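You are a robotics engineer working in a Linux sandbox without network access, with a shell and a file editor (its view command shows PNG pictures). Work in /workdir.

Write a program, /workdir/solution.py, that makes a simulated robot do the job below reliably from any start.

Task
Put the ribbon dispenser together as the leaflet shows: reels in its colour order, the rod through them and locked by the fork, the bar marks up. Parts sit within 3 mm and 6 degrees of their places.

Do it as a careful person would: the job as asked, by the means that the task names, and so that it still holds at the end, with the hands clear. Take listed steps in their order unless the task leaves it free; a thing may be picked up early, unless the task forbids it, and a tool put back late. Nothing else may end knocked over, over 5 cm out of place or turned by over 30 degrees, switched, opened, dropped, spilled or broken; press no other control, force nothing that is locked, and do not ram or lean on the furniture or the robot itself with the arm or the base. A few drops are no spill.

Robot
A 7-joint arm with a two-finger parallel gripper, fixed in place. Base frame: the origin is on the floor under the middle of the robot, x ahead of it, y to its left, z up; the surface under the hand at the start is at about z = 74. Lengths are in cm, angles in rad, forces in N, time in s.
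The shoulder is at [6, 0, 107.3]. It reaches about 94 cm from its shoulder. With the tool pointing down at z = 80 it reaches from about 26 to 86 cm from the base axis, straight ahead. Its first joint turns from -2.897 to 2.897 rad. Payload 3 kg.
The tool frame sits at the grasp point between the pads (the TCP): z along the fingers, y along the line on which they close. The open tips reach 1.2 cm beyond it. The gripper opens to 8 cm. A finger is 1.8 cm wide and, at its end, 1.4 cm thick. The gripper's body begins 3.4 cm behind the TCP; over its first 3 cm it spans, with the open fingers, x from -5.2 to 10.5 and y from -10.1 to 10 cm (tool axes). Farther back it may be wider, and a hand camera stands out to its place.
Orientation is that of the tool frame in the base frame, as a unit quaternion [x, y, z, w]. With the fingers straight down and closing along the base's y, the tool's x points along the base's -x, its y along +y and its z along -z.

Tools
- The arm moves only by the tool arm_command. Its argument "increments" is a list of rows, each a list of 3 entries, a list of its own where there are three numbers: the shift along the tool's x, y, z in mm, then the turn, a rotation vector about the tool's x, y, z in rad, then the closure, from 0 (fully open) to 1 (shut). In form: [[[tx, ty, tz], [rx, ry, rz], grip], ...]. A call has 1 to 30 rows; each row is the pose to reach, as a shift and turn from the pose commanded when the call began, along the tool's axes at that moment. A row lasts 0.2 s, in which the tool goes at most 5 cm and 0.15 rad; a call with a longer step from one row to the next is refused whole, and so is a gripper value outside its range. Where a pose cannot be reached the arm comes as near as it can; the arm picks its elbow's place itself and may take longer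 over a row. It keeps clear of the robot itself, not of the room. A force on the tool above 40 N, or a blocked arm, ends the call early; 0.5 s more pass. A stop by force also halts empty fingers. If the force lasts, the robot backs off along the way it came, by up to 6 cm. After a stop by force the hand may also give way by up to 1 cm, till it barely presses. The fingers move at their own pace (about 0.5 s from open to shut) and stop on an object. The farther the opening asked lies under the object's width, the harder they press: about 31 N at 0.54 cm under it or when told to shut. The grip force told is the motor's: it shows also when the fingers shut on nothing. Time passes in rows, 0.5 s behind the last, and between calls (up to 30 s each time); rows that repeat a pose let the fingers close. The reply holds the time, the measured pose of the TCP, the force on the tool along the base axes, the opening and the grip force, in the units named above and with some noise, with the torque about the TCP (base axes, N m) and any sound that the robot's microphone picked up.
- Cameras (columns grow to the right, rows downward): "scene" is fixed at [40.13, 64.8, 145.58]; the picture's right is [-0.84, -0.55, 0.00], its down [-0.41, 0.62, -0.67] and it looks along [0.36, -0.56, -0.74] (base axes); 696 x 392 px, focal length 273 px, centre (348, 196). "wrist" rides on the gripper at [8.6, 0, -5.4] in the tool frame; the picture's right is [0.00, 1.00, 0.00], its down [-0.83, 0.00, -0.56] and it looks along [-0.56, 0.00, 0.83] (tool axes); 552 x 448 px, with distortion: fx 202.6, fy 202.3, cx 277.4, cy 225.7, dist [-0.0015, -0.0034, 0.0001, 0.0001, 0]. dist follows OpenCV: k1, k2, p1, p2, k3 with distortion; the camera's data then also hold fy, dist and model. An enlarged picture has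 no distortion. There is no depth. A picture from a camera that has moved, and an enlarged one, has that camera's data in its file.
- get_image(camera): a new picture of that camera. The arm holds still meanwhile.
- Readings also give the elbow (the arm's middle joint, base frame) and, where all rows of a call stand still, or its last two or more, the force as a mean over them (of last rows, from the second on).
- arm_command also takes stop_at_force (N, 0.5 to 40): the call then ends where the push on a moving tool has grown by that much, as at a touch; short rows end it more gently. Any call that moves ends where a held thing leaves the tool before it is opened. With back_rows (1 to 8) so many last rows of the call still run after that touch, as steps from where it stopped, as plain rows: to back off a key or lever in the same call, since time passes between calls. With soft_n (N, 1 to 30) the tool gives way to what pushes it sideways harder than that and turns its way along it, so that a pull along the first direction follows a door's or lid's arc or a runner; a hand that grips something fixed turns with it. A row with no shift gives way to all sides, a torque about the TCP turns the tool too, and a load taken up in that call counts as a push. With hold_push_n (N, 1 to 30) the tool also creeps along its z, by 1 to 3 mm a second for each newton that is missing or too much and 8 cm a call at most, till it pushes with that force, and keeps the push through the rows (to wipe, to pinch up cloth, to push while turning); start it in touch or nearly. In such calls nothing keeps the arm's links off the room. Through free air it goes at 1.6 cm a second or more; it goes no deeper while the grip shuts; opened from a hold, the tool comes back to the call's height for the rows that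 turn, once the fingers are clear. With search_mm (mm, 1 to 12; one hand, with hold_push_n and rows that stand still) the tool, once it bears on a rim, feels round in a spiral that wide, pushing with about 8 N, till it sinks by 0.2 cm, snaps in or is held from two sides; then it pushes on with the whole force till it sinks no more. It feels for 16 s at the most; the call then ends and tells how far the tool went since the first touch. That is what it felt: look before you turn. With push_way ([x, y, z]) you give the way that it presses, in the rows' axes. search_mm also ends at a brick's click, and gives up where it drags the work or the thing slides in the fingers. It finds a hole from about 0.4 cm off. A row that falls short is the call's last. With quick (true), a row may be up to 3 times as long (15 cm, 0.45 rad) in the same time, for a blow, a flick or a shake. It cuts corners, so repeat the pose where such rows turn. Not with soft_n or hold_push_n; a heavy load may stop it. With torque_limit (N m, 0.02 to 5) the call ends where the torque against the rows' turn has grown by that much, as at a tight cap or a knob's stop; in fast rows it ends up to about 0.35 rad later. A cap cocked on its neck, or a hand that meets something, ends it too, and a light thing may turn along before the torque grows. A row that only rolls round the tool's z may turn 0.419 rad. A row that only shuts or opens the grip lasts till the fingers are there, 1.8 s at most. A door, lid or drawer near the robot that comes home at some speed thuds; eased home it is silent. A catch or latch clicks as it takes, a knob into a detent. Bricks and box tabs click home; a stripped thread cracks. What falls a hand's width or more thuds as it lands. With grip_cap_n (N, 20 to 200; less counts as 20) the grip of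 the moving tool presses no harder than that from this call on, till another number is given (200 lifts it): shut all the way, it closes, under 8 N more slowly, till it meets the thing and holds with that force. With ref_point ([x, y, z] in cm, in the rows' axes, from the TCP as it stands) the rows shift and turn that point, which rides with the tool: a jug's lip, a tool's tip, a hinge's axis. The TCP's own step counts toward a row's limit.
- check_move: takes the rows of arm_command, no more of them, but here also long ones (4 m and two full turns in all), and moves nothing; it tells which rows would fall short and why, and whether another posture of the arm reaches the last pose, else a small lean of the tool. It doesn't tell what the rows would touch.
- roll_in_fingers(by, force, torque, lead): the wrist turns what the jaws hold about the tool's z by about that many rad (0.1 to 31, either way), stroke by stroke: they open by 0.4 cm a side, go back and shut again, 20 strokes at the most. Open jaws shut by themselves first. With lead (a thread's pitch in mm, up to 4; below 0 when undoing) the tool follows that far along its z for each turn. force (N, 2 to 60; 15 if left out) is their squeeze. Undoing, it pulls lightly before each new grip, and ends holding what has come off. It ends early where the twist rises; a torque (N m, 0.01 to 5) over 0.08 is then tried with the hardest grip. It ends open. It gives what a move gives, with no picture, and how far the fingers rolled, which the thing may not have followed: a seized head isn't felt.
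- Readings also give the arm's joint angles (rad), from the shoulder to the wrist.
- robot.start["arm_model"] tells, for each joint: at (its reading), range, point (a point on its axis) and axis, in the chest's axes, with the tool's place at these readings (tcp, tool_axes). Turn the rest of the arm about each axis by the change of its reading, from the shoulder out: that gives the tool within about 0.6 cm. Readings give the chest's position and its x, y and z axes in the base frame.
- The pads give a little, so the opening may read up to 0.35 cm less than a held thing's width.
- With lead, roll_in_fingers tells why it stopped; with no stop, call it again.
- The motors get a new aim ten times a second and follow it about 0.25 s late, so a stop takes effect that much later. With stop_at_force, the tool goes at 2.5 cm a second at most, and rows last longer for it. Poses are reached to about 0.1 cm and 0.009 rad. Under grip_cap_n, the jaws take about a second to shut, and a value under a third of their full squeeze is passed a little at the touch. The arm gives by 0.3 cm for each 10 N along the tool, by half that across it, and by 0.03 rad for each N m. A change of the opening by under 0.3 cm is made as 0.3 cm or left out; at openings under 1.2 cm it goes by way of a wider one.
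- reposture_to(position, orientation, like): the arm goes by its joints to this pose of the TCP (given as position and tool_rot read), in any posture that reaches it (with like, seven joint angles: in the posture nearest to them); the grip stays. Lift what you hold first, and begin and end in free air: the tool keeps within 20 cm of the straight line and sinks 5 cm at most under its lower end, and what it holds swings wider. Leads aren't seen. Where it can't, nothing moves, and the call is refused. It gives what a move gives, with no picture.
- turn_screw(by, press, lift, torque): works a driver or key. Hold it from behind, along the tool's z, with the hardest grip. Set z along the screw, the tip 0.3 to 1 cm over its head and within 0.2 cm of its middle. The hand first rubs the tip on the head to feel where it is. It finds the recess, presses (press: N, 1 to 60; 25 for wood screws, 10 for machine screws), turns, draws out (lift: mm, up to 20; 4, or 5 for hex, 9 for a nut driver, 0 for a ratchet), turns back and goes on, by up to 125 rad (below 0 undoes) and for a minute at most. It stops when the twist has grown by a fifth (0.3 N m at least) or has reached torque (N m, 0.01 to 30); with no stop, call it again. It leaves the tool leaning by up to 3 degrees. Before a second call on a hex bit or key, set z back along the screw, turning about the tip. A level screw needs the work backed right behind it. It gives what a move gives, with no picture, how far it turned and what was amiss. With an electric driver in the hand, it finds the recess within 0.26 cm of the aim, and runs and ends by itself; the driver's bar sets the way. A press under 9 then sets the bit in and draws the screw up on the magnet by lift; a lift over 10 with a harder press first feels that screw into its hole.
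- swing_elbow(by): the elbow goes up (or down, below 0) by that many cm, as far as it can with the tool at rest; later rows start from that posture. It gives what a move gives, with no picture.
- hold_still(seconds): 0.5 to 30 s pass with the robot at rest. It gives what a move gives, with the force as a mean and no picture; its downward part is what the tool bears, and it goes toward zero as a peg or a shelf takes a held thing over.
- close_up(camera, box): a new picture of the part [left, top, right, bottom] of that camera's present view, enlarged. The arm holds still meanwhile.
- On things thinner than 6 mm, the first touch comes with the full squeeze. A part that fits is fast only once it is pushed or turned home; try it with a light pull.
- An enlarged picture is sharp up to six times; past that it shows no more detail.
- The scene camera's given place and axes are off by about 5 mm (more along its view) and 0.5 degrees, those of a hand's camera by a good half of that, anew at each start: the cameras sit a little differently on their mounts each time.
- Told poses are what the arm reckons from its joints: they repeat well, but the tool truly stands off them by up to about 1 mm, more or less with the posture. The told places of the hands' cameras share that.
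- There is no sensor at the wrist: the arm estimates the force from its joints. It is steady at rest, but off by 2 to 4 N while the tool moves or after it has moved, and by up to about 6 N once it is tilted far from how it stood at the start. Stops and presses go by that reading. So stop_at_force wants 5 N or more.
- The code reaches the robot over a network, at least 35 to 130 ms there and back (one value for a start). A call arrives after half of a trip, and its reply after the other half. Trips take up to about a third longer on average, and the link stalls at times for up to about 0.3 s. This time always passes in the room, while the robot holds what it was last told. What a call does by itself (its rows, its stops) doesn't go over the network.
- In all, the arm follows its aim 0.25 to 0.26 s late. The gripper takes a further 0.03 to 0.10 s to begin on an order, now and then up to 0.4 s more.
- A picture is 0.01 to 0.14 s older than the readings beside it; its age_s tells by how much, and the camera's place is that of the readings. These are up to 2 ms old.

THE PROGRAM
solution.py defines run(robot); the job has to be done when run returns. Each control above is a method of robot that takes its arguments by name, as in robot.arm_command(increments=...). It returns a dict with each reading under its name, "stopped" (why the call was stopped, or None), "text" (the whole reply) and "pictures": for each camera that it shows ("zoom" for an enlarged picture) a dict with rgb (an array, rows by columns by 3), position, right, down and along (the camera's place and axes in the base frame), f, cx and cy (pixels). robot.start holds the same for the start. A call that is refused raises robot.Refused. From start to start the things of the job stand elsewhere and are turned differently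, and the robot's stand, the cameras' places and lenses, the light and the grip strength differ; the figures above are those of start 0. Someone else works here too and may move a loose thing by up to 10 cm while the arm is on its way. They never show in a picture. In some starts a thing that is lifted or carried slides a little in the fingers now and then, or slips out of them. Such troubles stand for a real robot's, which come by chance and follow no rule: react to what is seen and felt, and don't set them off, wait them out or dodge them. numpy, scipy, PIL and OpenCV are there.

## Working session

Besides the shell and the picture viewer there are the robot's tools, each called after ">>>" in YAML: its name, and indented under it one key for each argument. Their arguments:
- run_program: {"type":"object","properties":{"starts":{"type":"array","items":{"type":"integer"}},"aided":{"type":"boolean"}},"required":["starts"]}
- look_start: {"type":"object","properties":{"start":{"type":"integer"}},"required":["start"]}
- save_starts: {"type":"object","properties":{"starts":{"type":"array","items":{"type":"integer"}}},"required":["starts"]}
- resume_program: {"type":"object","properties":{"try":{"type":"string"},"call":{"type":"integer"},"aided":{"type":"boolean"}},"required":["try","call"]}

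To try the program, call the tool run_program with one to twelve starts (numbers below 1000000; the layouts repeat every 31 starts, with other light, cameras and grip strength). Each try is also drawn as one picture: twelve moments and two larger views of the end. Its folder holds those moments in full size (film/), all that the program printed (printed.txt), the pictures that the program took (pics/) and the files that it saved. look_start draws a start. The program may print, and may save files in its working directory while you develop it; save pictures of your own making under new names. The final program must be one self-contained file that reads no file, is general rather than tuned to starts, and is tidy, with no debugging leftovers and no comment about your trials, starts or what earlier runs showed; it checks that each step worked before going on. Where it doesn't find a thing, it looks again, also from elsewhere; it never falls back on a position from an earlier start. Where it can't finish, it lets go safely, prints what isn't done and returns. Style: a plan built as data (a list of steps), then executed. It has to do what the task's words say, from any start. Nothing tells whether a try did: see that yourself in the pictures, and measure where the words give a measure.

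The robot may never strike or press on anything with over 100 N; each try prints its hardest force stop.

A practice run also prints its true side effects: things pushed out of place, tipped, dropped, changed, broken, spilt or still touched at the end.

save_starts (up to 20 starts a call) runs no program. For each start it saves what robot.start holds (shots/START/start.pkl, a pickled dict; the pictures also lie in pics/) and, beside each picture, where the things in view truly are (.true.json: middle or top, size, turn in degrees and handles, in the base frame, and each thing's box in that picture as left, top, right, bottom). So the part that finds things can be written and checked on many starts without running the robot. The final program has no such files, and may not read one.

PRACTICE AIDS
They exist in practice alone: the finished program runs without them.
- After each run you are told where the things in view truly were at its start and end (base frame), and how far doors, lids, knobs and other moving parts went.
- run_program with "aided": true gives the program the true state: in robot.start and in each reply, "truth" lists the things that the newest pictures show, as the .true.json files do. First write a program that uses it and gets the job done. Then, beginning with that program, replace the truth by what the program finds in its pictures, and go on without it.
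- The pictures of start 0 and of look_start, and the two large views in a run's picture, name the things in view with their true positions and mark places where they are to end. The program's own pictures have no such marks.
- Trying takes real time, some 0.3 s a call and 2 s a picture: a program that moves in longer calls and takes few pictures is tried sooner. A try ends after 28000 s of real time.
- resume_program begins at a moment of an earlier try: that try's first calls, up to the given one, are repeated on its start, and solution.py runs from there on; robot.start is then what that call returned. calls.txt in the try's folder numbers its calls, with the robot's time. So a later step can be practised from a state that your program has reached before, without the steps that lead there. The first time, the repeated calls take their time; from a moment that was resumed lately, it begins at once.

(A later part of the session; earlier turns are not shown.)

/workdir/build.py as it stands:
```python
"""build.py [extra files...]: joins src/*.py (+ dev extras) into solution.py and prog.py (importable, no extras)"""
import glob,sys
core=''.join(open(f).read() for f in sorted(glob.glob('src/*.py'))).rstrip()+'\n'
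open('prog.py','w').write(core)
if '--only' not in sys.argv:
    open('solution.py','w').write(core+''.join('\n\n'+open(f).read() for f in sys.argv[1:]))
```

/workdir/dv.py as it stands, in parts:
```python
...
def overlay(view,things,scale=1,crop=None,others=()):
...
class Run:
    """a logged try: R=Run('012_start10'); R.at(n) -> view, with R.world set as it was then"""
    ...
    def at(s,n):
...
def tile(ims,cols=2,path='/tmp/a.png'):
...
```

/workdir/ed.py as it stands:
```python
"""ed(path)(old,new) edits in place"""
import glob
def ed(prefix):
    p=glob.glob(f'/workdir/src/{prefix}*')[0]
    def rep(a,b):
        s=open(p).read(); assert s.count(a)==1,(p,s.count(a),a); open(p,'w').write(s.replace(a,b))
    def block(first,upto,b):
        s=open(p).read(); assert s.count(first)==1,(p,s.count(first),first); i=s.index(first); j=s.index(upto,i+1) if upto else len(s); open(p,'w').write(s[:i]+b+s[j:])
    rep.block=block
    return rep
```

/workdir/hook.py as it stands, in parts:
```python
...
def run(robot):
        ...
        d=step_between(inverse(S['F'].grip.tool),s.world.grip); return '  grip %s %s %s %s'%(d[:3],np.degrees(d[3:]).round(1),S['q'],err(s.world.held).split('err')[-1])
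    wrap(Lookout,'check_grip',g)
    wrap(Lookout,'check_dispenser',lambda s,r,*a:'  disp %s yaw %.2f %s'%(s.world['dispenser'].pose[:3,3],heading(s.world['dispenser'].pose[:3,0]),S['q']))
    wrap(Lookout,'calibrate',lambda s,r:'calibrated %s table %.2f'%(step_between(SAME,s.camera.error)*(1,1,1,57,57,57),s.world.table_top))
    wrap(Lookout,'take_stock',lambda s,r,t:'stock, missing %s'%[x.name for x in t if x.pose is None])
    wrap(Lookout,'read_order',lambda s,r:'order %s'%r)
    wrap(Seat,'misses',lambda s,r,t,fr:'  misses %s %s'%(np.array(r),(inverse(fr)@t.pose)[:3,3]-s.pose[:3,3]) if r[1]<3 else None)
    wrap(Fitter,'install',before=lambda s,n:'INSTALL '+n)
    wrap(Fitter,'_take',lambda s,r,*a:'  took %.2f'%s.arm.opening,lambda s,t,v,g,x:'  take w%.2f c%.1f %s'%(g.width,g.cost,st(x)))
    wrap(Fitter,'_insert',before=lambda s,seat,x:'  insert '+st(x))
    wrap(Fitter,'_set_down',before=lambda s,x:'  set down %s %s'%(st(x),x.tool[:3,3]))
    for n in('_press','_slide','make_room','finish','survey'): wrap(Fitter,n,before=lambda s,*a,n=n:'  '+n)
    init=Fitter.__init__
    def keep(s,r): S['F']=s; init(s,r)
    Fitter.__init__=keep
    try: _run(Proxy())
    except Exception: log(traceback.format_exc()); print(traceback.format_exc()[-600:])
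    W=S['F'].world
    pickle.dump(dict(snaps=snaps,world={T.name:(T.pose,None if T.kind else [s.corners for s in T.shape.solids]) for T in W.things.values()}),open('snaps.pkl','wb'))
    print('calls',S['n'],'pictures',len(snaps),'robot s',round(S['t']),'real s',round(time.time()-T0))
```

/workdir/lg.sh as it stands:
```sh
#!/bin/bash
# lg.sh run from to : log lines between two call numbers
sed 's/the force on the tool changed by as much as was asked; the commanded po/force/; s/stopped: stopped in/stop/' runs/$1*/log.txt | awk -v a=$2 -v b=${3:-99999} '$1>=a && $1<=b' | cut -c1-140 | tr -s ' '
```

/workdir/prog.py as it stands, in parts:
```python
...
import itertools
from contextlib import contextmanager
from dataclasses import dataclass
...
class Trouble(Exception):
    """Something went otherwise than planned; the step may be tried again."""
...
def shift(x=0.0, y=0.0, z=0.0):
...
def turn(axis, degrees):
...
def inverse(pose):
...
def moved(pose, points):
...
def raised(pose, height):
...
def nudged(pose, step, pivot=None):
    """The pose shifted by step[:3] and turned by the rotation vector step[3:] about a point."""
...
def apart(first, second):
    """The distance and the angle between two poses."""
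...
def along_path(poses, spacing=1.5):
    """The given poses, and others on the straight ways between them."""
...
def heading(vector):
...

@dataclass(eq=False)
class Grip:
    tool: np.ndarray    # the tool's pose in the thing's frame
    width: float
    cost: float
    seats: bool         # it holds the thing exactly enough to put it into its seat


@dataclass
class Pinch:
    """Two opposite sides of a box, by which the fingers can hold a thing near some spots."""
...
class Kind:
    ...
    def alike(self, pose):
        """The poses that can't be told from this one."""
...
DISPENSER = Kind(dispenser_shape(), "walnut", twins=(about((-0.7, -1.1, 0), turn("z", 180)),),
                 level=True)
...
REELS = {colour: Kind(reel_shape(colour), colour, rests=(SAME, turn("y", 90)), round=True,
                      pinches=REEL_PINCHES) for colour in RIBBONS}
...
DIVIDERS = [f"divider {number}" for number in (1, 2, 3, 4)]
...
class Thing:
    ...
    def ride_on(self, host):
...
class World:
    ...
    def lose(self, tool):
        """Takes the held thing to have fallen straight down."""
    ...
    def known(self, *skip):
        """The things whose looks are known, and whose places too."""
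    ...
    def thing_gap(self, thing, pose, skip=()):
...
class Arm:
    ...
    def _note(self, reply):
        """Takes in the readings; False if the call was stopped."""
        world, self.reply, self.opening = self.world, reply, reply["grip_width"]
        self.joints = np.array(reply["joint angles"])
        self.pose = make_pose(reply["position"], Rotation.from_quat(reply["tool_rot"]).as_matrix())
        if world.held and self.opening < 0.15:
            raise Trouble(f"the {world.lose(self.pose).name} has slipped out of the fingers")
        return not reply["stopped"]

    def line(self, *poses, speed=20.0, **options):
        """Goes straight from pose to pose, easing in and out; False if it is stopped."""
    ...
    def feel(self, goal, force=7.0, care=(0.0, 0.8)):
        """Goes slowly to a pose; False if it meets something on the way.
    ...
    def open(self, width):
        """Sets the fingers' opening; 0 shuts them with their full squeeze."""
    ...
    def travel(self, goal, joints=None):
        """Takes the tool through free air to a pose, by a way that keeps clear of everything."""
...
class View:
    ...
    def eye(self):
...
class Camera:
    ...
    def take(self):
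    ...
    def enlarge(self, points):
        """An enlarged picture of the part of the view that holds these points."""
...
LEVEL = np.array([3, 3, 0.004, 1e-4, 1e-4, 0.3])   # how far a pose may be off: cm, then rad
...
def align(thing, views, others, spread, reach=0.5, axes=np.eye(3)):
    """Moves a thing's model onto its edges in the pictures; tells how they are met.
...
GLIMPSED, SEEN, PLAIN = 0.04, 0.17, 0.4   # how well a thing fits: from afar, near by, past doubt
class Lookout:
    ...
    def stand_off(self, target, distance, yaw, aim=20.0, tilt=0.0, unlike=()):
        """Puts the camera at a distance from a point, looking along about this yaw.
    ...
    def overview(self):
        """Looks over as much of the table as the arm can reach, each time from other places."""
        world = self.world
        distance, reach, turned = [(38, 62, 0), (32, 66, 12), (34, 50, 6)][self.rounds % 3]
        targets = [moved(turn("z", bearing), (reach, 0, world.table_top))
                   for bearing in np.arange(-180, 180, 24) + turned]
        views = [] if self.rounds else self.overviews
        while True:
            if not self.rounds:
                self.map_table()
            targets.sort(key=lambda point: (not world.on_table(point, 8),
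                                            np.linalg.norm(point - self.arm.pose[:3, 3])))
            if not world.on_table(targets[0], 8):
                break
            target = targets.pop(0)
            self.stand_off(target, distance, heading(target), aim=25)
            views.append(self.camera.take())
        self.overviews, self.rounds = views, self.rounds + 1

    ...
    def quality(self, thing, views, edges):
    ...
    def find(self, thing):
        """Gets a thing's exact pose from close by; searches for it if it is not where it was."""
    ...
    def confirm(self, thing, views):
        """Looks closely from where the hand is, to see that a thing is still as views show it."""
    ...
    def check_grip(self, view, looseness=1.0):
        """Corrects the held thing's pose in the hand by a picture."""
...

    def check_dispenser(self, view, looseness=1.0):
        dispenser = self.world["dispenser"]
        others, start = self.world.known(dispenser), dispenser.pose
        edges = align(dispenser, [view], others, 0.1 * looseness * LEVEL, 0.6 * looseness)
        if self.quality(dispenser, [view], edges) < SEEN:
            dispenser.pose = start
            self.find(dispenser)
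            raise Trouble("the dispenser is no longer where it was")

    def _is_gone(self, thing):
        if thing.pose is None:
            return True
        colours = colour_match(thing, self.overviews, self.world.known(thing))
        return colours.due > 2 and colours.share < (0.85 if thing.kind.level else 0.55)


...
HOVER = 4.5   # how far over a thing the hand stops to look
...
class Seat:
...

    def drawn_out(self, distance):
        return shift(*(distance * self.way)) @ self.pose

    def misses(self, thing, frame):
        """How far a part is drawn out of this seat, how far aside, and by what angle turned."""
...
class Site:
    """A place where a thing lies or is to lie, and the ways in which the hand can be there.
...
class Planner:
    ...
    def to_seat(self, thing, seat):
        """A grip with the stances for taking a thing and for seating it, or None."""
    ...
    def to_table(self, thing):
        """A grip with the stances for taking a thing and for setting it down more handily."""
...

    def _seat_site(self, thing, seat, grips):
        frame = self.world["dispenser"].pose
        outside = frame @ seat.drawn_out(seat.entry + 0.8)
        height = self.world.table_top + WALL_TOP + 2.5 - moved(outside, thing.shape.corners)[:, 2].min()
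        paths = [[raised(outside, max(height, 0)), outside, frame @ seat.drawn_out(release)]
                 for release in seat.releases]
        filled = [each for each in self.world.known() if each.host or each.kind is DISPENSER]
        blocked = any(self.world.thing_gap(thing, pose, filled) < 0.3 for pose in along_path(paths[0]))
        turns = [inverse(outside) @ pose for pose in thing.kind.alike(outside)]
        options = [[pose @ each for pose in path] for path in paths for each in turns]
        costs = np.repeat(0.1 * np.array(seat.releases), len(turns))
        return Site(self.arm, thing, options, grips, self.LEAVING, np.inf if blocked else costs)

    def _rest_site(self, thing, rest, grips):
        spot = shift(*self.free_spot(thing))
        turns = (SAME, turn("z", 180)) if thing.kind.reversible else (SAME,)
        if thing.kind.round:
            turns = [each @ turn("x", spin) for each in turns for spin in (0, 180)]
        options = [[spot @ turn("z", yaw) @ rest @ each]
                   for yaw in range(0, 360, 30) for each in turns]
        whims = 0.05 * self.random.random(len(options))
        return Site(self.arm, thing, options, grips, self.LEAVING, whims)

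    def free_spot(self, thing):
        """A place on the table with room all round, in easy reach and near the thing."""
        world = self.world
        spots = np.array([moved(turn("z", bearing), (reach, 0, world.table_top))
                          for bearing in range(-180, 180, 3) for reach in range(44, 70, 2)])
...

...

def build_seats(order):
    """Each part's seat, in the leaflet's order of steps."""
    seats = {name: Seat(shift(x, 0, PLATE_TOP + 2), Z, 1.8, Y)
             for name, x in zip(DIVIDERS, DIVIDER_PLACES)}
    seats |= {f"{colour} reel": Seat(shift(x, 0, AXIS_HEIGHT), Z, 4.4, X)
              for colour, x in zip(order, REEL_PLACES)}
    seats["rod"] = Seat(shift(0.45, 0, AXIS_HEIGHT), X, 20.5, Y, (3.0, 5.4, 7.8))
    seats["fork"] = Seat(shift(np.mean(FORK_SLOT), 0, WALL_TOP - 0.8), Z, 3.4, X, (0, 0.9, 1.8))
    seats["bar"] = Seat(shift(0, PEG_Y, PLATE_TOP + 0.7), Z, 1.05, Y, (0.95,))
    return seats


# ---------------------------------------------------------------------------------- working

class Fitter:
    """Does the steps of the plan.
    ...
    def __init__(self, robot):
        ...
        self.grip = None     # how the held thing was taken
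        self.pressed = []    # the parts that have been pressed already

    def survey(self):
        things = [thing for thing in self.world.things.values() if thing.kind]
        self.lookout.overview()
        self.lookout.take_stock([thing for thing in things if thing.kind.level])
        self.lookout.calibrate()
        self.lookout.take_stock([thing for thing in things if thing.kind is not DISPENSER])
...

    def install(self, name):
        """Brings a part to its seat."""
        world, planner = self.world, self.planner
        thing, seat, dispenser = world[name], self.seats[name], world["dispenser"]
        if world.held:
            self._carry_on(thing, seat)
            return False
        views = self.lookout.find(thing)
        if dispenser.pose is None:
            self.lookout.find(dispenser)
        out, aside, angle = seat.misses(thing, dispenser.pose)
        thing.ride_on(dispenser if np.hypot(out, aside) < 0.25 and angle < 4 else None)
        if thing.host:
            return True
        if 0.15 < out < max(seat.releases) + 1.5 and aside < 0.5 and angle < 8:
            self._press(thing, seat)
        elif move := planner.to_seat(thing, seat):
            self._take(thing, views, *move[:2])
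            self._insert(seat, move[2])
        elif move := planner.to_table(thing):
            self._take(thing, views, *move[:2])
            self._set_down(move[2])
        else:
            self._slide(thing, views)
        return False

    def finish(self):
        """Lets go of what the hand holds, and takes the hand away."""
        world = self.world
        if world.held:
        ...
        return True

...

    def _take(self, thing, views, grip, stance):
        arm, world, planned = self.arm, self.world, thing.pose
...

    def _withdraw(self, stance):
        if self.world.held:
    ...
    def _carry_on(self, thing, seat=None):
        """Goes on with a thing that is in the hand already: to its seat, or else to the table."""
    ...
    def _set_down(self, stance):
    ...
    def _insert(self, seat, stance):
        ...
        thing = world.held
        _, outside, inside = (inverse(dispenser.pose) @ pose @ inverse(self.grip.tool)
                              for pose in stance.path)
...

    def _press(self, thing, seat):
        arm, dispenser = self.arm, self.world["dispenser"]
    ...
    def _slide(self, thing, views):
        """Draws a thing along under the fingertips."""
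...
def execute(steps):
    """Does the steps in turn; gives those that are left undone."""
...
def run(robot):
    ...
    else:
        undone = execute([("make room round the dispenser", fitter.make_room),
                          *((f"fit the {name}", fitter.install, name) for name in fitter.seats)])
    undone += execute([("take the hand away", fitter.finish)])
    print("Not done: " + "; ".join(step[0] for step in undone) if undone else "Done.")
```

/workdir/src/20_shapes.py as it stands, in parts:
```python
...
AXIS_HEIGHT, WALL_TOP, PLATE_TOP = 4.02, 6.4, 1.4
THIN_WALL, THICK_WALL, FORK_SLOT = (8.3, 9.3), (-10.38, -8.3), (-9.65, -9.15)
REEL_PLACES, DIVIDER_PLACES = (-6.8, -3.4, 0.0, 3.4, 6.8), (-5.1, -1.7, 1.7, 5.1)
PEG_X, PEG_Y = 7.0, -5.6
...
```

View /tmp/a.png

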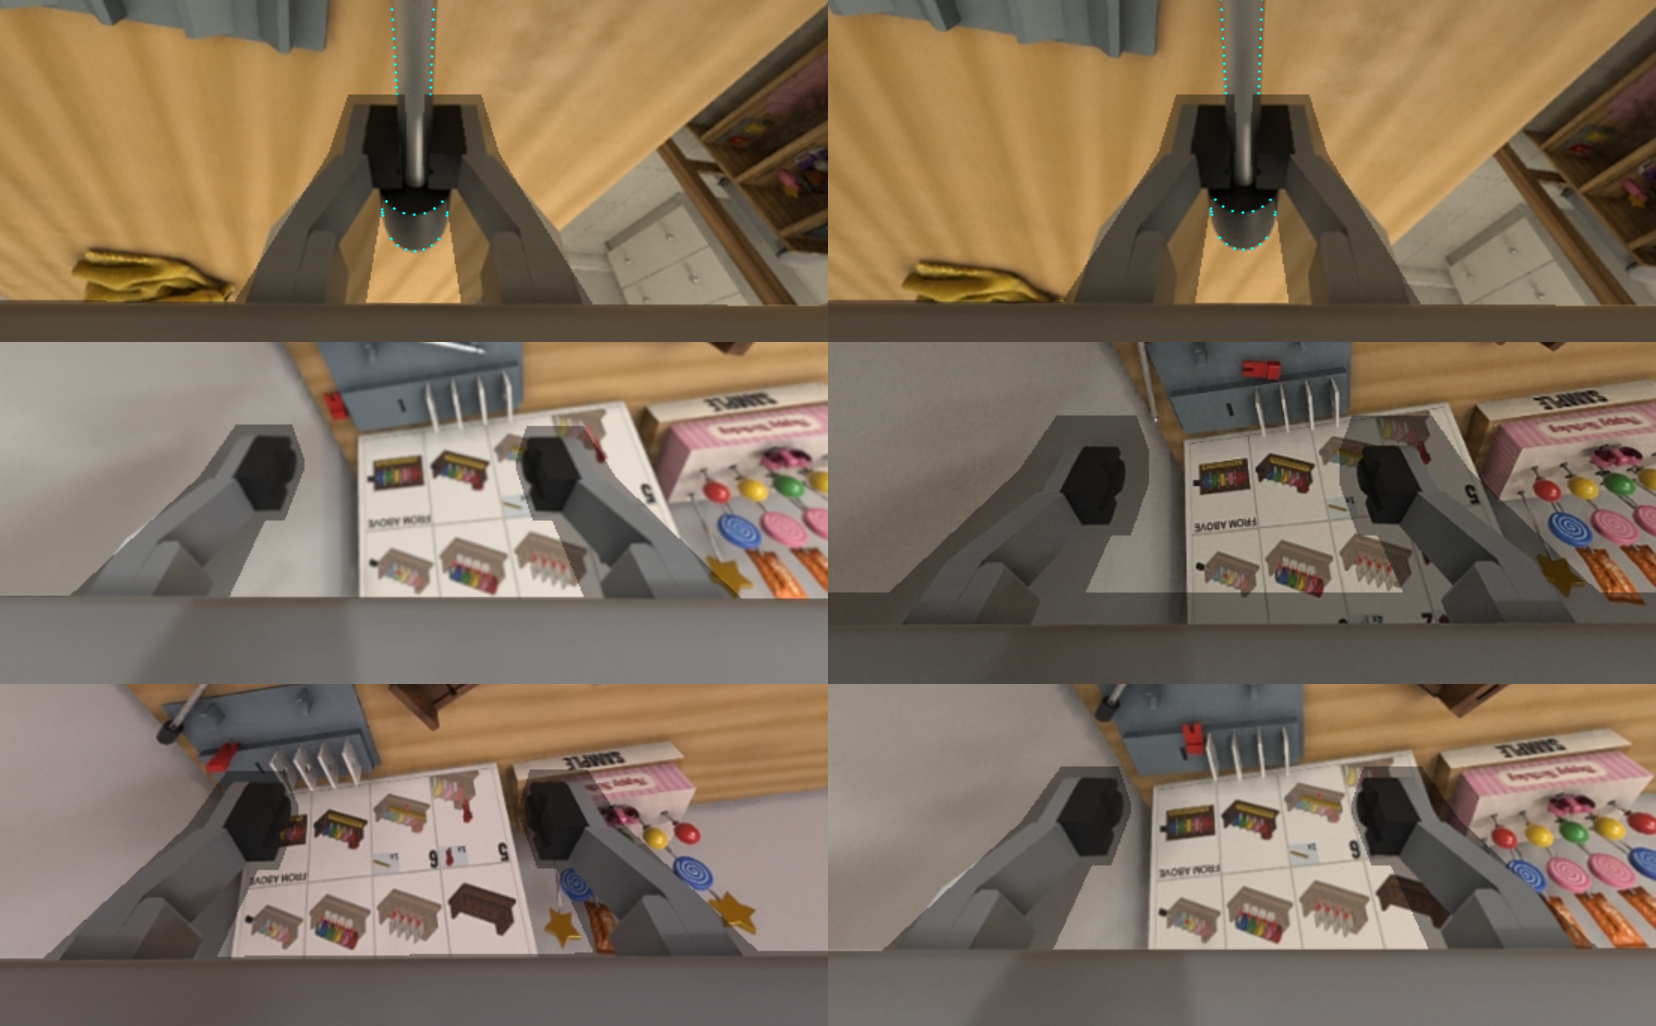

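```bash
cd /workdir && python3 - <<'E'
from ed import ed
r=ed('40')
r('''        if world.held and self.opening < 0.15:
            raise Trouble(f"the {world.lose(self.pose).name} has slipped out of the fingers")
        return not reply["stopped"]
''','''        if world.held and (self.opening < 0.15 or "left the tool" in str(reply["stopped"])):
            lost = world.lose(self.pose)
            self.open(self.opening + 1)
            raise Trouble(f"the {lost.name} has slipped out of the fingers")
        return not reply["stopped"]
''')
r=ed('70')
r('''            self.stand_off(target, distance, heading(target), aim=25)
            views.append(self.camera.take())
''','''            with suppress(Trouble):
                self.stand_off(target, distance, heading(target), aim=25)
                views.append(self.camera.take())
''')
r.block('    def check_dispenser','    def _is_gone','''    def check_dispenser(self, view, looseness=1.0):
        """Corrects the dispenser's pose by a picture, and finds it anew if it has been moved."""
        dispenser = self.world["dispenser"]
        others, start = self.world.known(dispenser), dispenser.pose
        edges = align(dispenser, [view], others, 0.07 * looseness * LEVEL, 0.6 * looseness)
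        if self.quality(dispenser, [view], edges) < SEEN:
            dispenser.pose = start
            self.find(dispenser)
            raise Trouble("the dispenser is no longer where it was")

''')
ed('10')("from contextlib import contextmanager","from contextlib import contextmanager, suppress")
r=ed('80')
r.block('@dataclass\nclass Seat','    def drawn_out','''@dataclass
class Seat:
    """Where a part belongs in the dispenser's frame, and how it gets there."""
    pose: np.ndarray           # never turned
    way: np.ndarray            # the direction from which it comes
    entry: float               # so far out it first meets its guides
    wiggle: tuple              # the tool's shift and turn from one try at going in to the next
    releases: tuple = (0.0,)   # so far out it may be let go, to be pressed home afterwards

''')
r.block('    def _seat_site','    def _rest_site','''    def _seat_site(self, thing, seat, grips):
        """The paths lead from above the seat, where it is seen, to its entry and into it."""
        world, frame = self.world, self.world["dispenser"].pose
        outside = frame @ seat.drawn_out(seat.entry + 0.8)
        lowest = moved(outside, thing.shape.corners)[:, 2].min()
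        height = outside[2, 3] + max(world.table_top + WALL_TOP + 2.5 - lowest, 0)
        paths = [[*(raised(pose, height - pose[2, 3]) for pose in (inside, outside)), outside, inside]
                 for inside in (frame @ seat.drawn_out(release) for release in seat.releases)]
        filled = [each for each in world.known() if each.host or each.kind is DISPENSER]
        blocked = any(world.thing_gap(thing, pose, filled) < 0.3 for pose in along_path(paths[0]))
        turns = [inverse(outside) @ pose for pose in thing.kind.alike(outside)]
        options = [[pose @ each for pose in path] for path in paths for each in turns]
        costs = np.repeat(0.1 * np.array(seat.releases), len(turns))
        return Site(self.arm, thing, options, grips, self.LEAVING, np.inf if blocked else costs)

''')
r.block('        options = [[spot @ turn("z", yaw)','    def free_spot','''        poses = [spot @ turn("z", yaw) @ rest for yaw in range(0, 360, 30)]
        rooms = np.array([self.world.thing_gap(thing, pose, (self.world["table"],)) for pose in poses])
        costs = np.where(rooms > 0.5, 0.3 * (3 - rooms), np.inf) + 0.05 * self.random.random(12)
        options = [[pose @ each] for pose in poses for each in turns]
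        return Site(self.arm, thing, options, grips, self.LEAVING, np.repeat(costs, len(turns)))

''')
r.block('def build_seats',None,'''def build_seats(order):
    """Each part's seat, in the leaflet's order of steps."""
    lengthwise, crosswise, pitch = np.eye(6)[[0, 1, 4]]
    seats = {name: Seat(shift(x, 0, PLATE_TOP + 2), Z, 1.8, 0.1 * crosswise)
             for name, x in zip(DIVIDERS, DIVIDER_PLACES)}
    seats |= {f"{colour} reel": Seat(shift(x, 0, AXIS_HEIGHT), Z, 4.4, 0.1 * lengthwise)
              for colour, x in zip(order, REEL_PLACES)}
    seats["rod"] = Seat(shift(0.45, 0, AXIS_HEIGHT), X, 20.5, 0.03 * pitch, (3.0, 5.4, 7.8))
    seats["fork"] = Seat(shift(np.mean(FORK_SLOT), 0, WALL_TOP - 0.8), Z, 3.4, 0.08 * lengthwise,
                         (0, 0.9, 1.8))
    seats["bar"] = Seat(shift(0, PEG_Y, PLATE_TOP + 0.7), Z, 1.05, 0.15 * lengthwise, (0.95,))
    return seats


''')
r=ed('90')
r.block('    def install','    def finish','''    def install(self, name):
        """Brings a part to its seat."""
        world, planner = self.world, self.planner
        thing, seat = world[name], self.seats[name]
        if world.held:
            self._carry_on(thing, seat)
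            return False
        views, out, aside, angle = self._inspect(thing, seat)
        guided = -0.3 < out < max(seat.releases) + 1.5 and aside < 0.7 and angle < 4.5
        if guided and out > (0.25 if thing in self.pressed else 0.15):
            self._press(thing, seat)
        elif guided and aside < 0.22:
            thing.ride_on(world["dispenser"])
            return True
        elif guided and thing.kind in REELS.values():
            self._centre(thing, seat, views)
        elif name in self.threaded:
            raise Trouble(f"the {name} is out of its place, and the rod holds it")
        elif move := planner.to_seat(thing, seat):
            self._take(thing, views, *move[:2])
            self._insert(seat, move[2])
        elif move := planner.to_table(thing):
            self._take(thing, views, *move[:2])
            self._set_down(move[2])
        else:
            self._slide(thing, views)
        return False

''')
r('''        self.pressed = []    # the parts that have been pressed already
''','''        self.pressed = []    # the parts that have been pressed already

    @property
    def threaded(self):
        """The names of the parts that the rod goes through."""
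        return list(self.seats)[:list(self.seats).index("rod")] if self.world["rod"].host else []
''')
r.block('    def _take(','    def _withdraw','''    def _inspect(self, thing, seat):
        """Finds a part; gives the pictures, and by how much it misses its seat."""
        dispenser = self.world["dispenser"]
        if dispenser.pose is None:
            self.lookout.find(dispenser)
        thing.ride_on(None)
        return self.lookout.find(thing), *seat.misses(thing, dispenser.pose)

    def _take(self, thing, views, grip, stance, lift=HOVER):
        arm, world, planned = self.arm, self.world, thing.pose
        arm.open(stance.opening)
        arm.travel(stance.path[0], stance.joints)
        self.lookout.confirm(thing, views)
        wanted = thing.pose @ inverse(planned) @ stance.tool
        tool = raised(wanted, max(0, stance.tool[2, 3] + 0.08 - stance.room - wanted[2, 3]))
        hover = shift(*(HOVER * stance.out)) @ tool
        arrived = arm.line(hover) and arm.feel(tool)
        if arrived:
            arm.open(0)
        if not arrived or abs(arm.opening + 0.05 - grip.width) > 0.33:
            self._withdraw(stance)
            raise Trouble(f"the fingers didn't close on the {thing.name}")
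        world.held, self.grip = thing, grip
        world.grip = inverse(tool) @ wanted @ inverse(grip.tool)
        if lift and not arm.feel(raised(tool, lift), 15, care=(lift, lift)):
            arm.feel(tool)
            self._withdraw(stance)
            raise Trouble(f"the {thing.name} is caught")

''')
r.block('        _, outside, inside = (inverse','    def _press','''        _, over, outside, inside = (inverse(dispenser.pose) @ pose @ inverse(self.grip.tool)
                                    for pose in stance.path)
        release = (inside[:3, 3] - seat.pose[:3, 3]) @ seat.way

        def tool(pose, wiggles=0):
            return dispenser.pose @ nudged(pose @ inverse(world.grip), wiggles * seat.wiggle)

        arm.travel(stance.path[0], stance.joints)
        view = self.camera.take()
        self.lookout.check_grip(view)
        self.lookout.check_dispenser(view)
        slid, turned = apart(inverse(world.grip), self.grip.tool)
        if slid > 0.4 or turned > 8:
            raise Trouble(f"the {thing.name} has slid in the fingers")
        arm.line(tool(over), tool(outside), speed=10)
        view = self.camera.enlarge(np.vstack([moved(dispenser.pose @ pose, thing.shape.corners)
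                                              for pose in (outside, seat.pose)]))
        self.lookout.check_grip(view, 0.6)
        if seat.way[2]:
            self.lookout.check_dispenser(view, 0.4)
        beyond = 0.2 * (release == 0)
        rim = seat.entry - release + beyond
        for wiggles in (0, 1, -1, 2, -2):
            arm.line(tool(outside, wiggles), speed=8)
            arm.feel(tool(shift(*(-beyond * seat.way)) @ inside, wiggles), care=(rim - 1.8, rim))
            thing.pose = arm.pose @ world.grip
            if seat.misses(thing, dispenser.pose)[0] < release + 0.35:
                self._withdraw(stance)
                thing.pose = dispenser.pose @ inside
                return
            arm.line(tool(outside, wiggles), speed=8)
        arm.line(tool(over), speed=8)
        raise Trouble(f"the {thing.name} doesn't go in")

    def _centre(self, thing, seat, views):
        """Moves a reel along the trough to the middle of its cradle."""
        arm, frame = self.arm, self.world["dispenser"].pose
        move = self.planner.to_seat(thing, seat)
        if move is None:
            raise Trouble(f"there is no way to get at the {thing.name}")
        grip, stance, _ = move
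        self._take(thing, views, grip, stance, lift=0)
        offset = ((frame @ seat.pose)[:3, 3] - thing.centre) @ frame[:3, 0]
        arm.feel(raised(shift(*(offset * frame[:3, 0])) @ arm.pose, 0.08), 12)
        self._withdraw(stance)

''')
r('''        undone = execute([("make room round the dispenser", fitter.make_room),
                          *((f"fit the {name}", fitter.install, name) for name in fitter.seats)])
''','''        reels = [name for name in fitter.seats if name.endswith("reel")]
        undone = execute([("make room round the dispenser", fitter.make_room),
                          *((f"fit the {name}", fitter.install, name) for name in fitter.seats),
                          *((f"centre the {name}", fitter.install, name) for name in reels)])
''')
E
sed -i "s/lambda s,t,v,g,x:'  take/lambda s,t,v,g,x,**k:'  take/; s/lambda s,r,\*a:'  took/lambda s,r,*a,**k:'  took/; s/for n in('_press',/for n in('_centre','_press',/" hook.py
python3 build.py hook.py && time python3 t3.py 10 11 2>&1 | tail -20
```

```text
== 10
   rod  SEAT w0.9 c0.0 -0/-0 r0.57>-0/-0 r0.49 short 3.0 0.1s
   fork  SEAT w1.3 c0.0 0/-1 r0.92>-0/-0 r0.47 short 0.9 0.1s
== 11
   swivel [ 7. 20.] 44.0s
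   rod  TABLE w2.8 c1.0 30/-1 r0.19>-0/-2 r0.19; SEAT w0.9 c0.0 2/0 r0.18>0/-15 r0.31 short 3.0 0.5s
   fork  TABLE w5.2 c1.5 2/-3 r0.18>0/0 r0.45; SEAT w2.4 c0.8 30/0 r0.10>-60/0 r0.45 short 0.9 2.9s
real	0m55.337s
user	0m51.615s
sys	0m0.416s
```

>>> run_program:
  starts: [10,4,7]
  aided: true

```text
start 10: the program ran to its end; ended at 723 s after 449 calls; force stops 0; side effects: none; picture: runs/014_start10/film.png
truly, at the start (base frame, cm): ribbon dispenser middle [40.0, 45.4, 77.2], turned 147.0 degrees; ribbon reel middle [23.1, 64.8, 77.2], turned -45.0 degrees; ribbon reel middle [34.0, 67.5, 77.2], turned -45.0 degrees; ribbon reel middle [19.1, 82.0, 75.1], turned -27.0 degrees; ribbon reel middle [19.0, 68.9, 77.2], turned -45.0 degrees; ribbon reel middle [29.9, 71.6, 77.2], turned -45.0 degrees; reel divider middle [64.1, 45.5, 76.8], turned -38.0 degrees; reel divider middle [66.8, 43.3, 76.8], turned -38.0 degrees; reel divider middle [69.6, 41.2, 76.8], turned -38.0 degrees; reel divider middle [72.3, 39.0, 76.8], turned -38.0 degrees; reel rod middle [66.3, 30.1, 76.8], turned -38.0 degrees; locking fork middle [75.8, 36.2, 77.4], turned -38.0 degrees; measuring bar middle [55.5, 28.1, 74.7], turned -54.0 degrees; parts board middle [69.7, 35.7, 75.6], turned -38.0 degrees
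truly, at the end (base frame, cm): ribbon dispenser middle [40.0, 45.4, 77.2], turned 147.0 degrees; ribbon reel middle [44.6, 41.1, 78.0], turned -33.0 degrees; ribbon reel middle [41.8, 42.9, 78.0], turned -33.0 degrees; ribbon reel middle [38.9, 44.7, 78.1], turned 147.0 degrees; ribbon reel middle [35.9, 46.6, 78.0], turned -33.0 degrees; ribbon reel middle [33.1, 48.4, 78.0], turned -33.0 degrees; reel divider middle [43.2, 42.0, 77.4], turned -33.0 degrees; reel divider middle [40.3, 43.9, 77.4], turned -33.0 degrees; reel divider middle [37.5, 45.6, 77.4], turned -33.0 degrees; reel divider middle [34.6, 47.5, 77.4], turned -33.0 degrees; reel rod middle [35.7, 46.7, 78.0], turned 147.0 degrees; locking fork middle [75.8, 36.2, 77.4], turned -38.0 degrees; measuring bar middle [55.5, 28.1, 74.7], turned -54.0 degrees; purple ribbon reel middle [27.3, 60.8, 77.2], turned -45.0 degrees
fit the divider 1: the divider 1 has slid in the fingers
fit the rod: the rod has slid in the fingers
fit the rod: the rod is not to be found
fit the rod: the rod is not to be found
fit the rod: the rod is not to be found
fit the rod: a move was refused: it found no way there; nothing moved
fit the rod: a move was refused: it found no way there; nothing moved
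fit the rod: a move was refused: it found no way there; nothing moved
fit the rod: a move was refused: it found no way there; nothing moved
fit the rod: a move was refused: it found no way there; nothing moved
fit the rod: a move was refused: it found no way there; nothing moved
fit the rod: a move was refused: it found no way there; nothing moved
fit the rod: a move was refused: it found no way there; nothing moved
fit the rod: a move was refused: it found no way there; nothing moved
Not done: fit the rod; fit the fork; fit the bar; centre the red reel; centre the pink reel; centre the yellow reel; centre the green reel; centre the blue reel
calls 440 pictures 157 robot s 722 real s 664

start 4: the program ran to its end; ended at 551 s after 319 calls; force stops 0; side effects: rd rod is still touched; picture: runs/014_start4/film.png
truly, at the start (base frame, cm): ribbon dispenser middle [35.4, 47.4, 77.2], turned -151.0 degrees; ribbon reel middle [23.1, 64.8, 77.2], turned -45.0 degrees; ribbon reel middle [34.0, 67.5, 77.2], turned -45.0 degrees; ribbon reel middle [19.7, 80.4, 75.1], turned -148.0 degrees; ribbon reel middle [14.9, 73.0, 75.4], turned 135.0 degrees; ribbon reel middle [29.9, 71.6, 77.2], turned -45.0 degrees; reel divider middle [66.4, 47.8, 76.8], turned -47.0 degrees; reel divider middle [68.8, 45.2, 76.8], turned -47.0 degrees; reel divider middle [71.2, 42.7, 76.8], turned -47.0 degrees; reel divider middle [73.6, 40.1, 76.8], turned -47.0 degrees; reel rod middle [66.2, 32.2, 76.8], turned -47.0 degrees; locking fork middle [72.3, 31.3, 75.2], turned 121.0 degrees; measuring bar middle [55.9, 23.4, 74.7], turned -29.0 degrees; purple ribbon reel middle [27.2, 60.7, 77.2], turned -45.0 degrees
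truly, at the end (base frame, cm): ribbon dispenser middle [35.4, 47.4, 77.2], turned -151.0 degrees; ribbon reel middle [41.4, 49.4, 78.0], turned -151.0 degrees; ribbon reel middle [38.4, 47.8, 78.0], turned 29.0 degrees; ribbon reel middle [35.4, 46.2, 78.0], turned -151.0 degrees; ribbon reel middle [32.4, 44.5, 78.0], turned 29.0 degrees; ribbon reel middle [29.4, 42.9, 78.0], turned -151.0 degrees; reel divider middle [39.9, 48.5, 77.4], turned 29.0 degrees; reel divider middle [37.0, 46.9, 77.4], turned -151.0 degrees; reel divider middle [33.9, 45.4, 77.4], turned 28.0 degrees; reel divider middle [30.9, 43.8, 77.4], turned 29.0 degrees; reel rod middle [32.4, 44.5, 84.2], turned -151.0 degrees; locking fork middle [72.3, 31.3, 75.2], turned 121.0 degrees; measuring bar middle [55.9, 23.4, 74.7], turned -29.0 degrees; purple ribbon reel middle [27.2, 60.7, 77.2], turned -45.0 degrees; reel tray middle [26.5, 68.2, 74.8], turned -45.0 degrees
fit the yellow reel: the dispenser is no longer where it was
fit the green reel: the dispenser is no longer where it was
fit the rod: the rod has slid in the fingers
fit the rod: there is no way to set the rod down
fit the rod: there is no way to set the rod down
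fit the rod: there is no way to set the rod down
fit the rod: there is no way to set the rod down
fit the rod: there is no way to set the rod down
fit the rod: there is no way to set the rod down
fit the rod: there is no way to set the rod down
fit the rod: there is no way to set the rod down
fit the rod: there is no way to set the rod down
fit the rod: there is no way to set the rod down
fit the rod: there is no way to set the rod down
fit the rod: there is no way to set the rod down
fit the rod: there is no way to set the rod down
take the hand away: there is no way to set the rod down
take the hand away: there is no way to set the rod down
take the hand away: there is no way to set the rod down
take the hand away: there is no way to set the rod down
take the hand away: there is no way to set the rod down
take the hand away: there is no way to set the rod down
take the hand away: there is no way to set the rod down
take the hand away: there is no way to set the rod down
take the hand away: there is no way to set the rod down
take the hand away: there is no way to set the rod down
take the hand away: there is no way to set the rod down
take the hand away: there is no way to set the rod down
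take the hand away: there is no way to set the rod down
take the hand away: there is no way to set the rod down
Not done: fit the rod; fit the fork; fit the bar; centre the red reel; centre the pink reel; centre the yellow reel; centre the green reel; centre the blue reel; take the hand away
calls 319 pictures 93 robot s 551 real s 506

start 7: the program ran to its end; ended at 559 s after 309 calls; force stops 0; side effects: none; picture: runs/014_start7/film.png
truly, at the start (base frame, cm): ribbon dispenser middle [60.7, -5.9, 77.2], turned -62.0 degrees; ribbon reel middle [57.2, 19.5, 77.2], turned -90.0 degrees; ribbon reel middle [62.7, 6.7, 76.6], turned 7.0 degrees; ribbon reel middle [66.8, 25.3, 77.2], turned -90.0 degrees; ribbon reel middle [66.0, 33.6, 75.1], turned 14.0 degrees; ribbon reel middle [66.8, 19.5, 77.2], turned -90.0 degrees; reel divider middle [76.0, -25.0, 76.8], turned -92.0 degrees; reel divider middle [75.9, -28.5, 76.8], turned -92.0 degrees; reel divider middle [75.8, -32.0, 76.8], turned -92.0 degrees; reel divider middle [75.7, -35.5, 76.8], turned -92.0 degrees; reel rod middle [60.7, -40.5, 75.8], turned -56.0 degrees; locking fork middle [70.9, -42.5, 77.2], turned 169.0 degrees; measuring bar middle [51.6, -38.1, 74.7], turned -115.0 degrees; purple ribbon reel middle [57.2, 13.7, 77.2], turned -90.0 degrees
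truly, at the end (base frame, cm): ribbon dispenser middle [60.8, -5.8, 77.2], turned -63.0 degrees; ribbon reel middle [57.2, 19.5, 77.2], turned -90.0 degrees; ribbon reel middle [62.8, 6.6, 76.5], turned 9.0 degrees; ribbon reel middle [66.8, 25.3, 77.2], turned -90.0 degrees; ribbon reel middle [66.0, 33.6, 75.1], turned 14.0 degrees; ribbon reel middle [66.8, 19.5, 77.2], turned -90.0 degrees; reel divider middle [59.7, -1.3, 77.4], turned -62.0 degrees; reel divider middle [61.2, -4.3, 77.4], turned 118.0 degrees; reel divider middle [62.8, -7.4, 77.4], turned -63.0 degrees; reel divider middle [75.6, -31.6, 78.0], turned -114.0 degrees; reel rod middle [60.7, -40.5, 75.8], turned -56.0 degrees; locking fork middle [70.9, -42.5, 77.2], turned 169.0 degrees; measuring bar middle [51.6, -38.1, 74.7], turned -115.0 degrees; purple ribbon reel middle [57.2, 13.7, 77.2], turned -90.0 degrees; reel tray middle [62.0, 19.5, 74.8], turned -90.0 degrees
fit the divider 1: the divider 1 has slid in the fingers
fit the divider 4: the divider 4 has slipped out of the fingers
fit the divider 4: the divider 4 is not to be found
fit the divider 4: the fingers didn't close on the divider 4
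fit the divider 4: there is no way to get at the divider 4
fit the divider 4: there is no way to get at the divider 4
fit the divider 4: there is no way to get at the divider 4
fit the divider 4: there is no way to get at the divider 4
fit the divider 4: there is no way to get at the divider 4
fit the divider 4: there is no way to get at the divider 4
fit the divider 4: there is no way to get at the divider 4
fit the divider 4: there is no way to get at the divider 4
fit the divider 4: there is no way to get at the divider 4
fit the divider 4: there is no way to get at the divider 4
fit the divider 4: there is no way to get at the divider 4
Not done: fit the divider 4; fit the red reel; fit the pink reel; fit the yellow reel; fit the green reel; fit the blue reel; fit the rod; fit the fork; fit the bar; centre the red reel; centre the pink reel; centre the yellow reel; centre the green reel; centre the blue reel
calls 309 pictures 109 robot s 559 real s 556
```

```bash
cd /workdir; ./lg.sh 014_start10 300 400 | head -60; echo; ./lg.sh 014_start4 180 330 | grep -v "no way\|INSTALL rod\|finish" | head -70
```

```text
 305 503 not located rod
 305 503 stock, missing ['rod']
 311 513 not located rod
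 311 513 stock, missing ['rod']
 320 524 not located rod
 320 524 stock, missing ['rod']
 326 534 stock, missing []
 336 554 not located rod
 336 554 !! find the rod is not to be found
 336 554 INSTALL rod
 342 562 stock, missing []
 346 571 not located rod
 354 580 not located rod
 354 580 stock, missing ['rod']
 360 590 stock, missing []
 364 597 not located rod
 370 605 not located rod
 370 605 stock, missing ['rod']
 378 614 not located rod
 378 614 stock, missing ['rod']
 384 623 stock, missing []
 384 623 !! find the rod is not to be found
 384 623 INSTALL rod
 390 637 not located rod
 396 648 stock, missing []

 182 319 confirm [19.75 80.44 75.1 ] err[ 0.05 0.04 -0. ] q0.83(e0.89)
 186 328 took 5.12
 186 328 set down -60/0 r0.29 [ 5.07 54.03 76.71]
 190 338 stop row 12: force [5.14, 54.0, 76.76] [0.3, -1.3, -0.1]
 192 341 INSTALL yellow reel
 199 349 find yellow reel [ 5.64 53.62 76.56] err[ 0.04 0.02 -0.04]
 199 349 take w5.08 c0.0 0/0 r0.86
 202 354 confirm [ 5.63 53.66 76.57] err[ 0.03 0.06 -0.03] q0.68(e0.88)
 206 362 took 5.08
 206 362 insert 0/-0 r0.27
 209 370 grip [0.03 0.04 0.01] [ 0. -0.4 0. ] q0.30(e0.75) [ 0.06 0.04 -0.02]
 209 370 disp [35.45 46.17 73.97] yaw -151.29 q0.21(e0.56)
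 211 372 grip [0.03 0.04 0.03] [ 0. 0.2 -0. ] q0.47(e0.86) [ 0.03 0.05 -0.05]
 215 378 find dispenser [35.48 47.42 77.17] err[ 0.08 0.02 -0.03]
 215 378 !! check_dispenser the dispenser is no longer where it was
 215 378 INSTALL yellow reel
 215 378 insert 0/0 r0.29
 217 381 grip [-0.02 0. 0.01] [ 0. -0.4 -0. ] q0.39(e0.75) [ 0.02 0.01 -0.04]
 217 381 disp [35.43 46.19 73.97] yaw -151.34 q0.42(e0.57)
 219 383 grip [-0. -0. 0.] [0. 0.1 0.1] q0.50(e0.83) [ 0.01 0.02 -0.05]
 219 383 disp [35.44 46.2 73.97] yaw -151.29 q0.53(e0.53)
 221 388 misses [0.03 0.01 0.23] [ 0.01 -0.01 0.03]
 223 391 INSTALL yellow reel
 227 396 find yellow reel [35.42 46.19 78.07] err[ 0.02 -0.01 0.07]
 227 396 misses [0.07 0.02 0.37] [0.02 0. 0.07]
 227 396 INSTALL green reel
 231 402 find green reel [14.87 72.97 75.45] err[-0.03 -0.03 0.05]
 231 402 take w5.08 c0.2 22/-0 r0.30
 234 408 confirm [14.86 72.96 75.42] err[-0.04 -0.04 0.02] q0.77(e0.89)
 238 417 took 5.15
 238 417 set down -60/0 r0.29 [ 5.51 53.48 76.71]
 244 429 stop row 12: force [5.54, 53.52, 76.74] [0.0, 0.0, 0.3]
 246 432 INSTALL green reel
 254 443 find green reel [ 5.43 53.81 76.66] err[0.03 0.01 0.06]
 254 443 take w5.08 c0.0 -1/0 r0.86
 257 450 confirm [ 5.46 53.82 76.59] err[ 0.06 0.02 -0.01] q0.34(e0.89)
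 261 459 took 5.02
 261 459 insert 0/0 r0.27
 263 461 grip [ 0.03 0.04 -0.03] [-0. -0.6 -0.5] q0.51(e0.80) [ 0.04 -0.02 0.03]
 263 461 disp [35.47 46.17 73.97] yaw -151.36 q0.28(e0.55)
 265 462 grip [ 0.04 0.04 -0.03] [-0. -0.4 -0.4] q0.56(e0.88) [ 0.05 0.03 -0.02]
 269 469 find dispenser [35.48 47.43 77.18] err[ 0.08 0.03 -0.02]
 269 469 !! check_dispenser the dispenser is no longer where it was
 269 469 INSTALL green reel
 269 469 insert -0/-0 r0.23
 271 472 grip [-0.02 0. 0.01] [ 0. -0. 0.1] q0.67(e0.82) [ 0.01 0.12 -0.03]
 271 472 disp [35.45 46.21 73.98] yaw -151.35 q0.45(e0.52)
 273 474 grip [ 0. -0. -0.] [0. 0. 0.1] q0.67(e0.88) [-0.02 0.08 0.05]
 273 474 disp [35.45 46.2 73.98] yaw -151.24 q0.53(e0.55)
 275 479 misses [0.08 0.01 0.32] [ 0.01 -0. 0.08]
 277 482 INSTALL green reel
 281 487 find green reel [32.4 44.53 78.09] err[-0. 0.03 0.09]
 281 487 misses [0.1 0.07 0.15] [ 0.07 -0. 0.1 ]
 281 487 INSTALL blue reel
 286 494 find blue reel [29.92 71.64 77.14] err[ 0.02 0.04 -0.06]
 286 494 take w5.08 c0.0 -0/0 r0.86
 289 499 confirm [29.88 71.6 77.21] err[-0.02 0. 0.01] q0.79(e0.92)
 293 508 took 5.08
 293 508 insert -0/0 r0.27
 296 512 grip [0.02 0.04 0.05] [-0. -0. -0.1] q0.62(e0.82) [ 0. 0.09 -0.04]
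 296 512 disp [35.45 46.2 73.98] yaw -151.21 q0.50(e0.58)
 298 514 grip [0.05 0.04 0.02] [-0.1 -0.2 -0.2] q0.63(e0.87) [-0.02 -0. -0.01]
 298 514 disp [35.41 46.2 73.98] yaw -151.23 q0.52(e0.71)
 300 519 misses [0.02 0.01 0.1 ] [-0. 0.01 0.02]
 302 522 INSTALL blue reel
 306 527 find blue reel [29.41 42.87 78.12] err[ 0.01 -0.03 0.12]
 306 527 misses [0.12 0.08 0.42] [0.08 0.02 0.12]
 310 533 find rod [66.27 32.33 76.67] err[ 0.07 0.13 -0.13]
 310 533 take w0.86 c0.0 -0/-0 r0.32
 313 537 confirm [66.25 32.32 76.73] err[ 0.05 0.12 -0.07] q0.57(e0.79)
```

```bash
cd /workdir && ./lg.sh 014_start7 85 330 | grep -v "no way" | head -60
```

```text
 85 150 grip [-0.03 0.02 0.04] [ 0.2 1. -0.1] q0.70(e0.75) [ 0.03 -0.03 0.02]
 85 150 disp [62.04 -5.82 74.01] yaw -62.70 q0.36(e0.69)
 87 154 misses [0.04 0.08 0.15] [-0.06 -0.06 0.04]
 89 158 INSTALL divider 2
 93 163 find divider 2 [61.25 -4.31 77.5 ] err[ 0.05 -0.01 0.1 ]
 93 163 misses [0.09 0.08 0.36] [-0.03 -0.07 0.09]
 93 163 INSTALL divider 3
 98 170 find divider 3 [ 75.84 -32.03 76.84] err[ 0.04 -0.03 0.04]
 98 170 take w6.70 c0.0 -0/-0 r0.65
 101 174 confirm [ 75.82 -32.02 76.81] err[ 0.02 -0.02 0.01] q0.81(e0.92)
 105 182 took 6.64
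 105 182 insert -0/-0 r0.45
 108 185 grip [-0.02 0.02 0.02] [0. 1.3 0. ] q0.68(e0.77) [-0. 0.03 0.04]
 108 185 disp [62.11 -5.79 74.01] yaw -62.77 q0.35(e0.58)
 110 187 grip [-0.02 0.02 0.02] [0.1 1.2 0. ] q0.75(e0.76) [ 0.03 0.05 -0.07]
 110 187 disp [62.07 -5.81 74.01] yaw -62.71 q0.35(e0.69)
 112 192 misses [0.09 0.04 0.02] [ 0.03 -0.04 0.09]
 114 195 INSTALL divider 3
 118 200 find divider 3 [62.84 -7.4 77.39] err[ 0.04 0. -0.01]
 118 200 misses [-0.02 0.1 0.21] [ 0.06 -0.08 -0.02]
 118 200 INSTALL divider 4
 123 207 find divider 4 [ 75.76 -35.53 76.87] err[ 0.06 -0.03 0.07]
 123 207 take w6.70 c0.0 0/-0 r0.65
 126 211 confirm [ 75.73 -35.52 76.81] err[ 0.03 -0.02 0.01] q0.81(e0.92)
 130 219 took 6.64
 130 219 insert 0/0 r0.45
 131 221 stopped: the held thing left the tool; the commanded pose is now the measured one [75.55, -28.99, 84.0] [0.9, 0.6, 0.3]
 132 223 !! _insert the divider 4 has slipped out of the fingers
 132 223 INSTALL divider 4
 136 228 not located divider 4
 144 238 stock, missing []
 150 249 not located divider 4
 160 263 stock, missing []
 165 275 not located divider 4
 174 288 stock, missing []
 180 300 not located divider 4
 188 310 stock, missing []
 188 310 !! find the divider 4 is not to be found
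 188 310 INSTALL divider 4
 194 322 not located divider 4
 204 336 stock, missing []
 214 354 not located divider 4
 223 367 not located divider 4
 223 367 stock, missing ['divider 4']
 232 380 stock, missing []
 240 397 find divider 4 [84.94 1.87 76.13] err[22.14 9.27 -1.27]
 240 397 take w6.70 c1.0 40/0 r0.16
 246 410 confirm [85.03 1.94 75.99] err[22.23 9.34 -1.41] q0.30(e0.43)
 248 414 stop row 11: force [83.94, 1.9, 78.21] [-1.8, 1.2, 3.4]
 250 417 !! _take the fingers didn't close on the divider 4
 250 417 INSTALL divider 4
 255 424 find divider 4 [85.26 1.97 75.64] err[22.46 9.37 -1.76]
 255 424 _slide
 255 424 INSTALL divider 4
 260 436 find divider 4 [85.25 1.95 75.62] err[22.45 9.35 -1.78]
 260 436 _slide
 260 436 INSTALL divider 4
 265 448 find divider 4 [85.21 1.97 75.65] err[22.41 9.37 -1.75]
 265 448 _slide
 265 448 INSTALL divider 4
```

```bash
cd /workdir && cat > /tmp/v3.py <<'E'
import sys; sys.path.insert(0,'/workdir')
from dv import *
R=Run('014_start7'); W=R.world; print([n for n in R.snaps if 120<n<170]); ims=[]
for n in(134,136):
    v=R.at(n); T=W['divider 4']; print(T.centre,[t for t in R.truth if 'divider' in t['name']][-1]); ims.append(overlay(v,[T],1.5))
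tile(ims,2)
E
python3 /tmp/v3.py; sed -n 128,134p runs/014_start7/calls.txt | cut -c1-250
```

```text
[121, 123, 126, 134, 136, 138, 140, 142, 144, 147, 150, 153, 155, 157, 160, 163, 165, 168]
[ 75.558 -28.966  76.615] {'name': 'reel divider', 'centre': [75.6, -31.6, 78.0], 'size': [0.4, 6.7, 4.0], 'yaw': -114.0, 'tilt': 0, 'foot_top_z': [76.0, 80.0]}
[ 75.558 -28.966  76.615] {'name': 'reel divider', 'centre': [75.6, -31.6, 78.0], 'size': [0.4, 6.7, 4.0], 'yaw': -114.0, 'tilt': 0, 'foot_top_z': [76.0, 80.0]}
128 215.6 s arm_command
129 216.9 s arm_command
130 219.3 s arm_command
131 221.3 s reposture_to
132 222.7 s arm_command
133 224.7 s arm_command
134 224.7 s get_image
```

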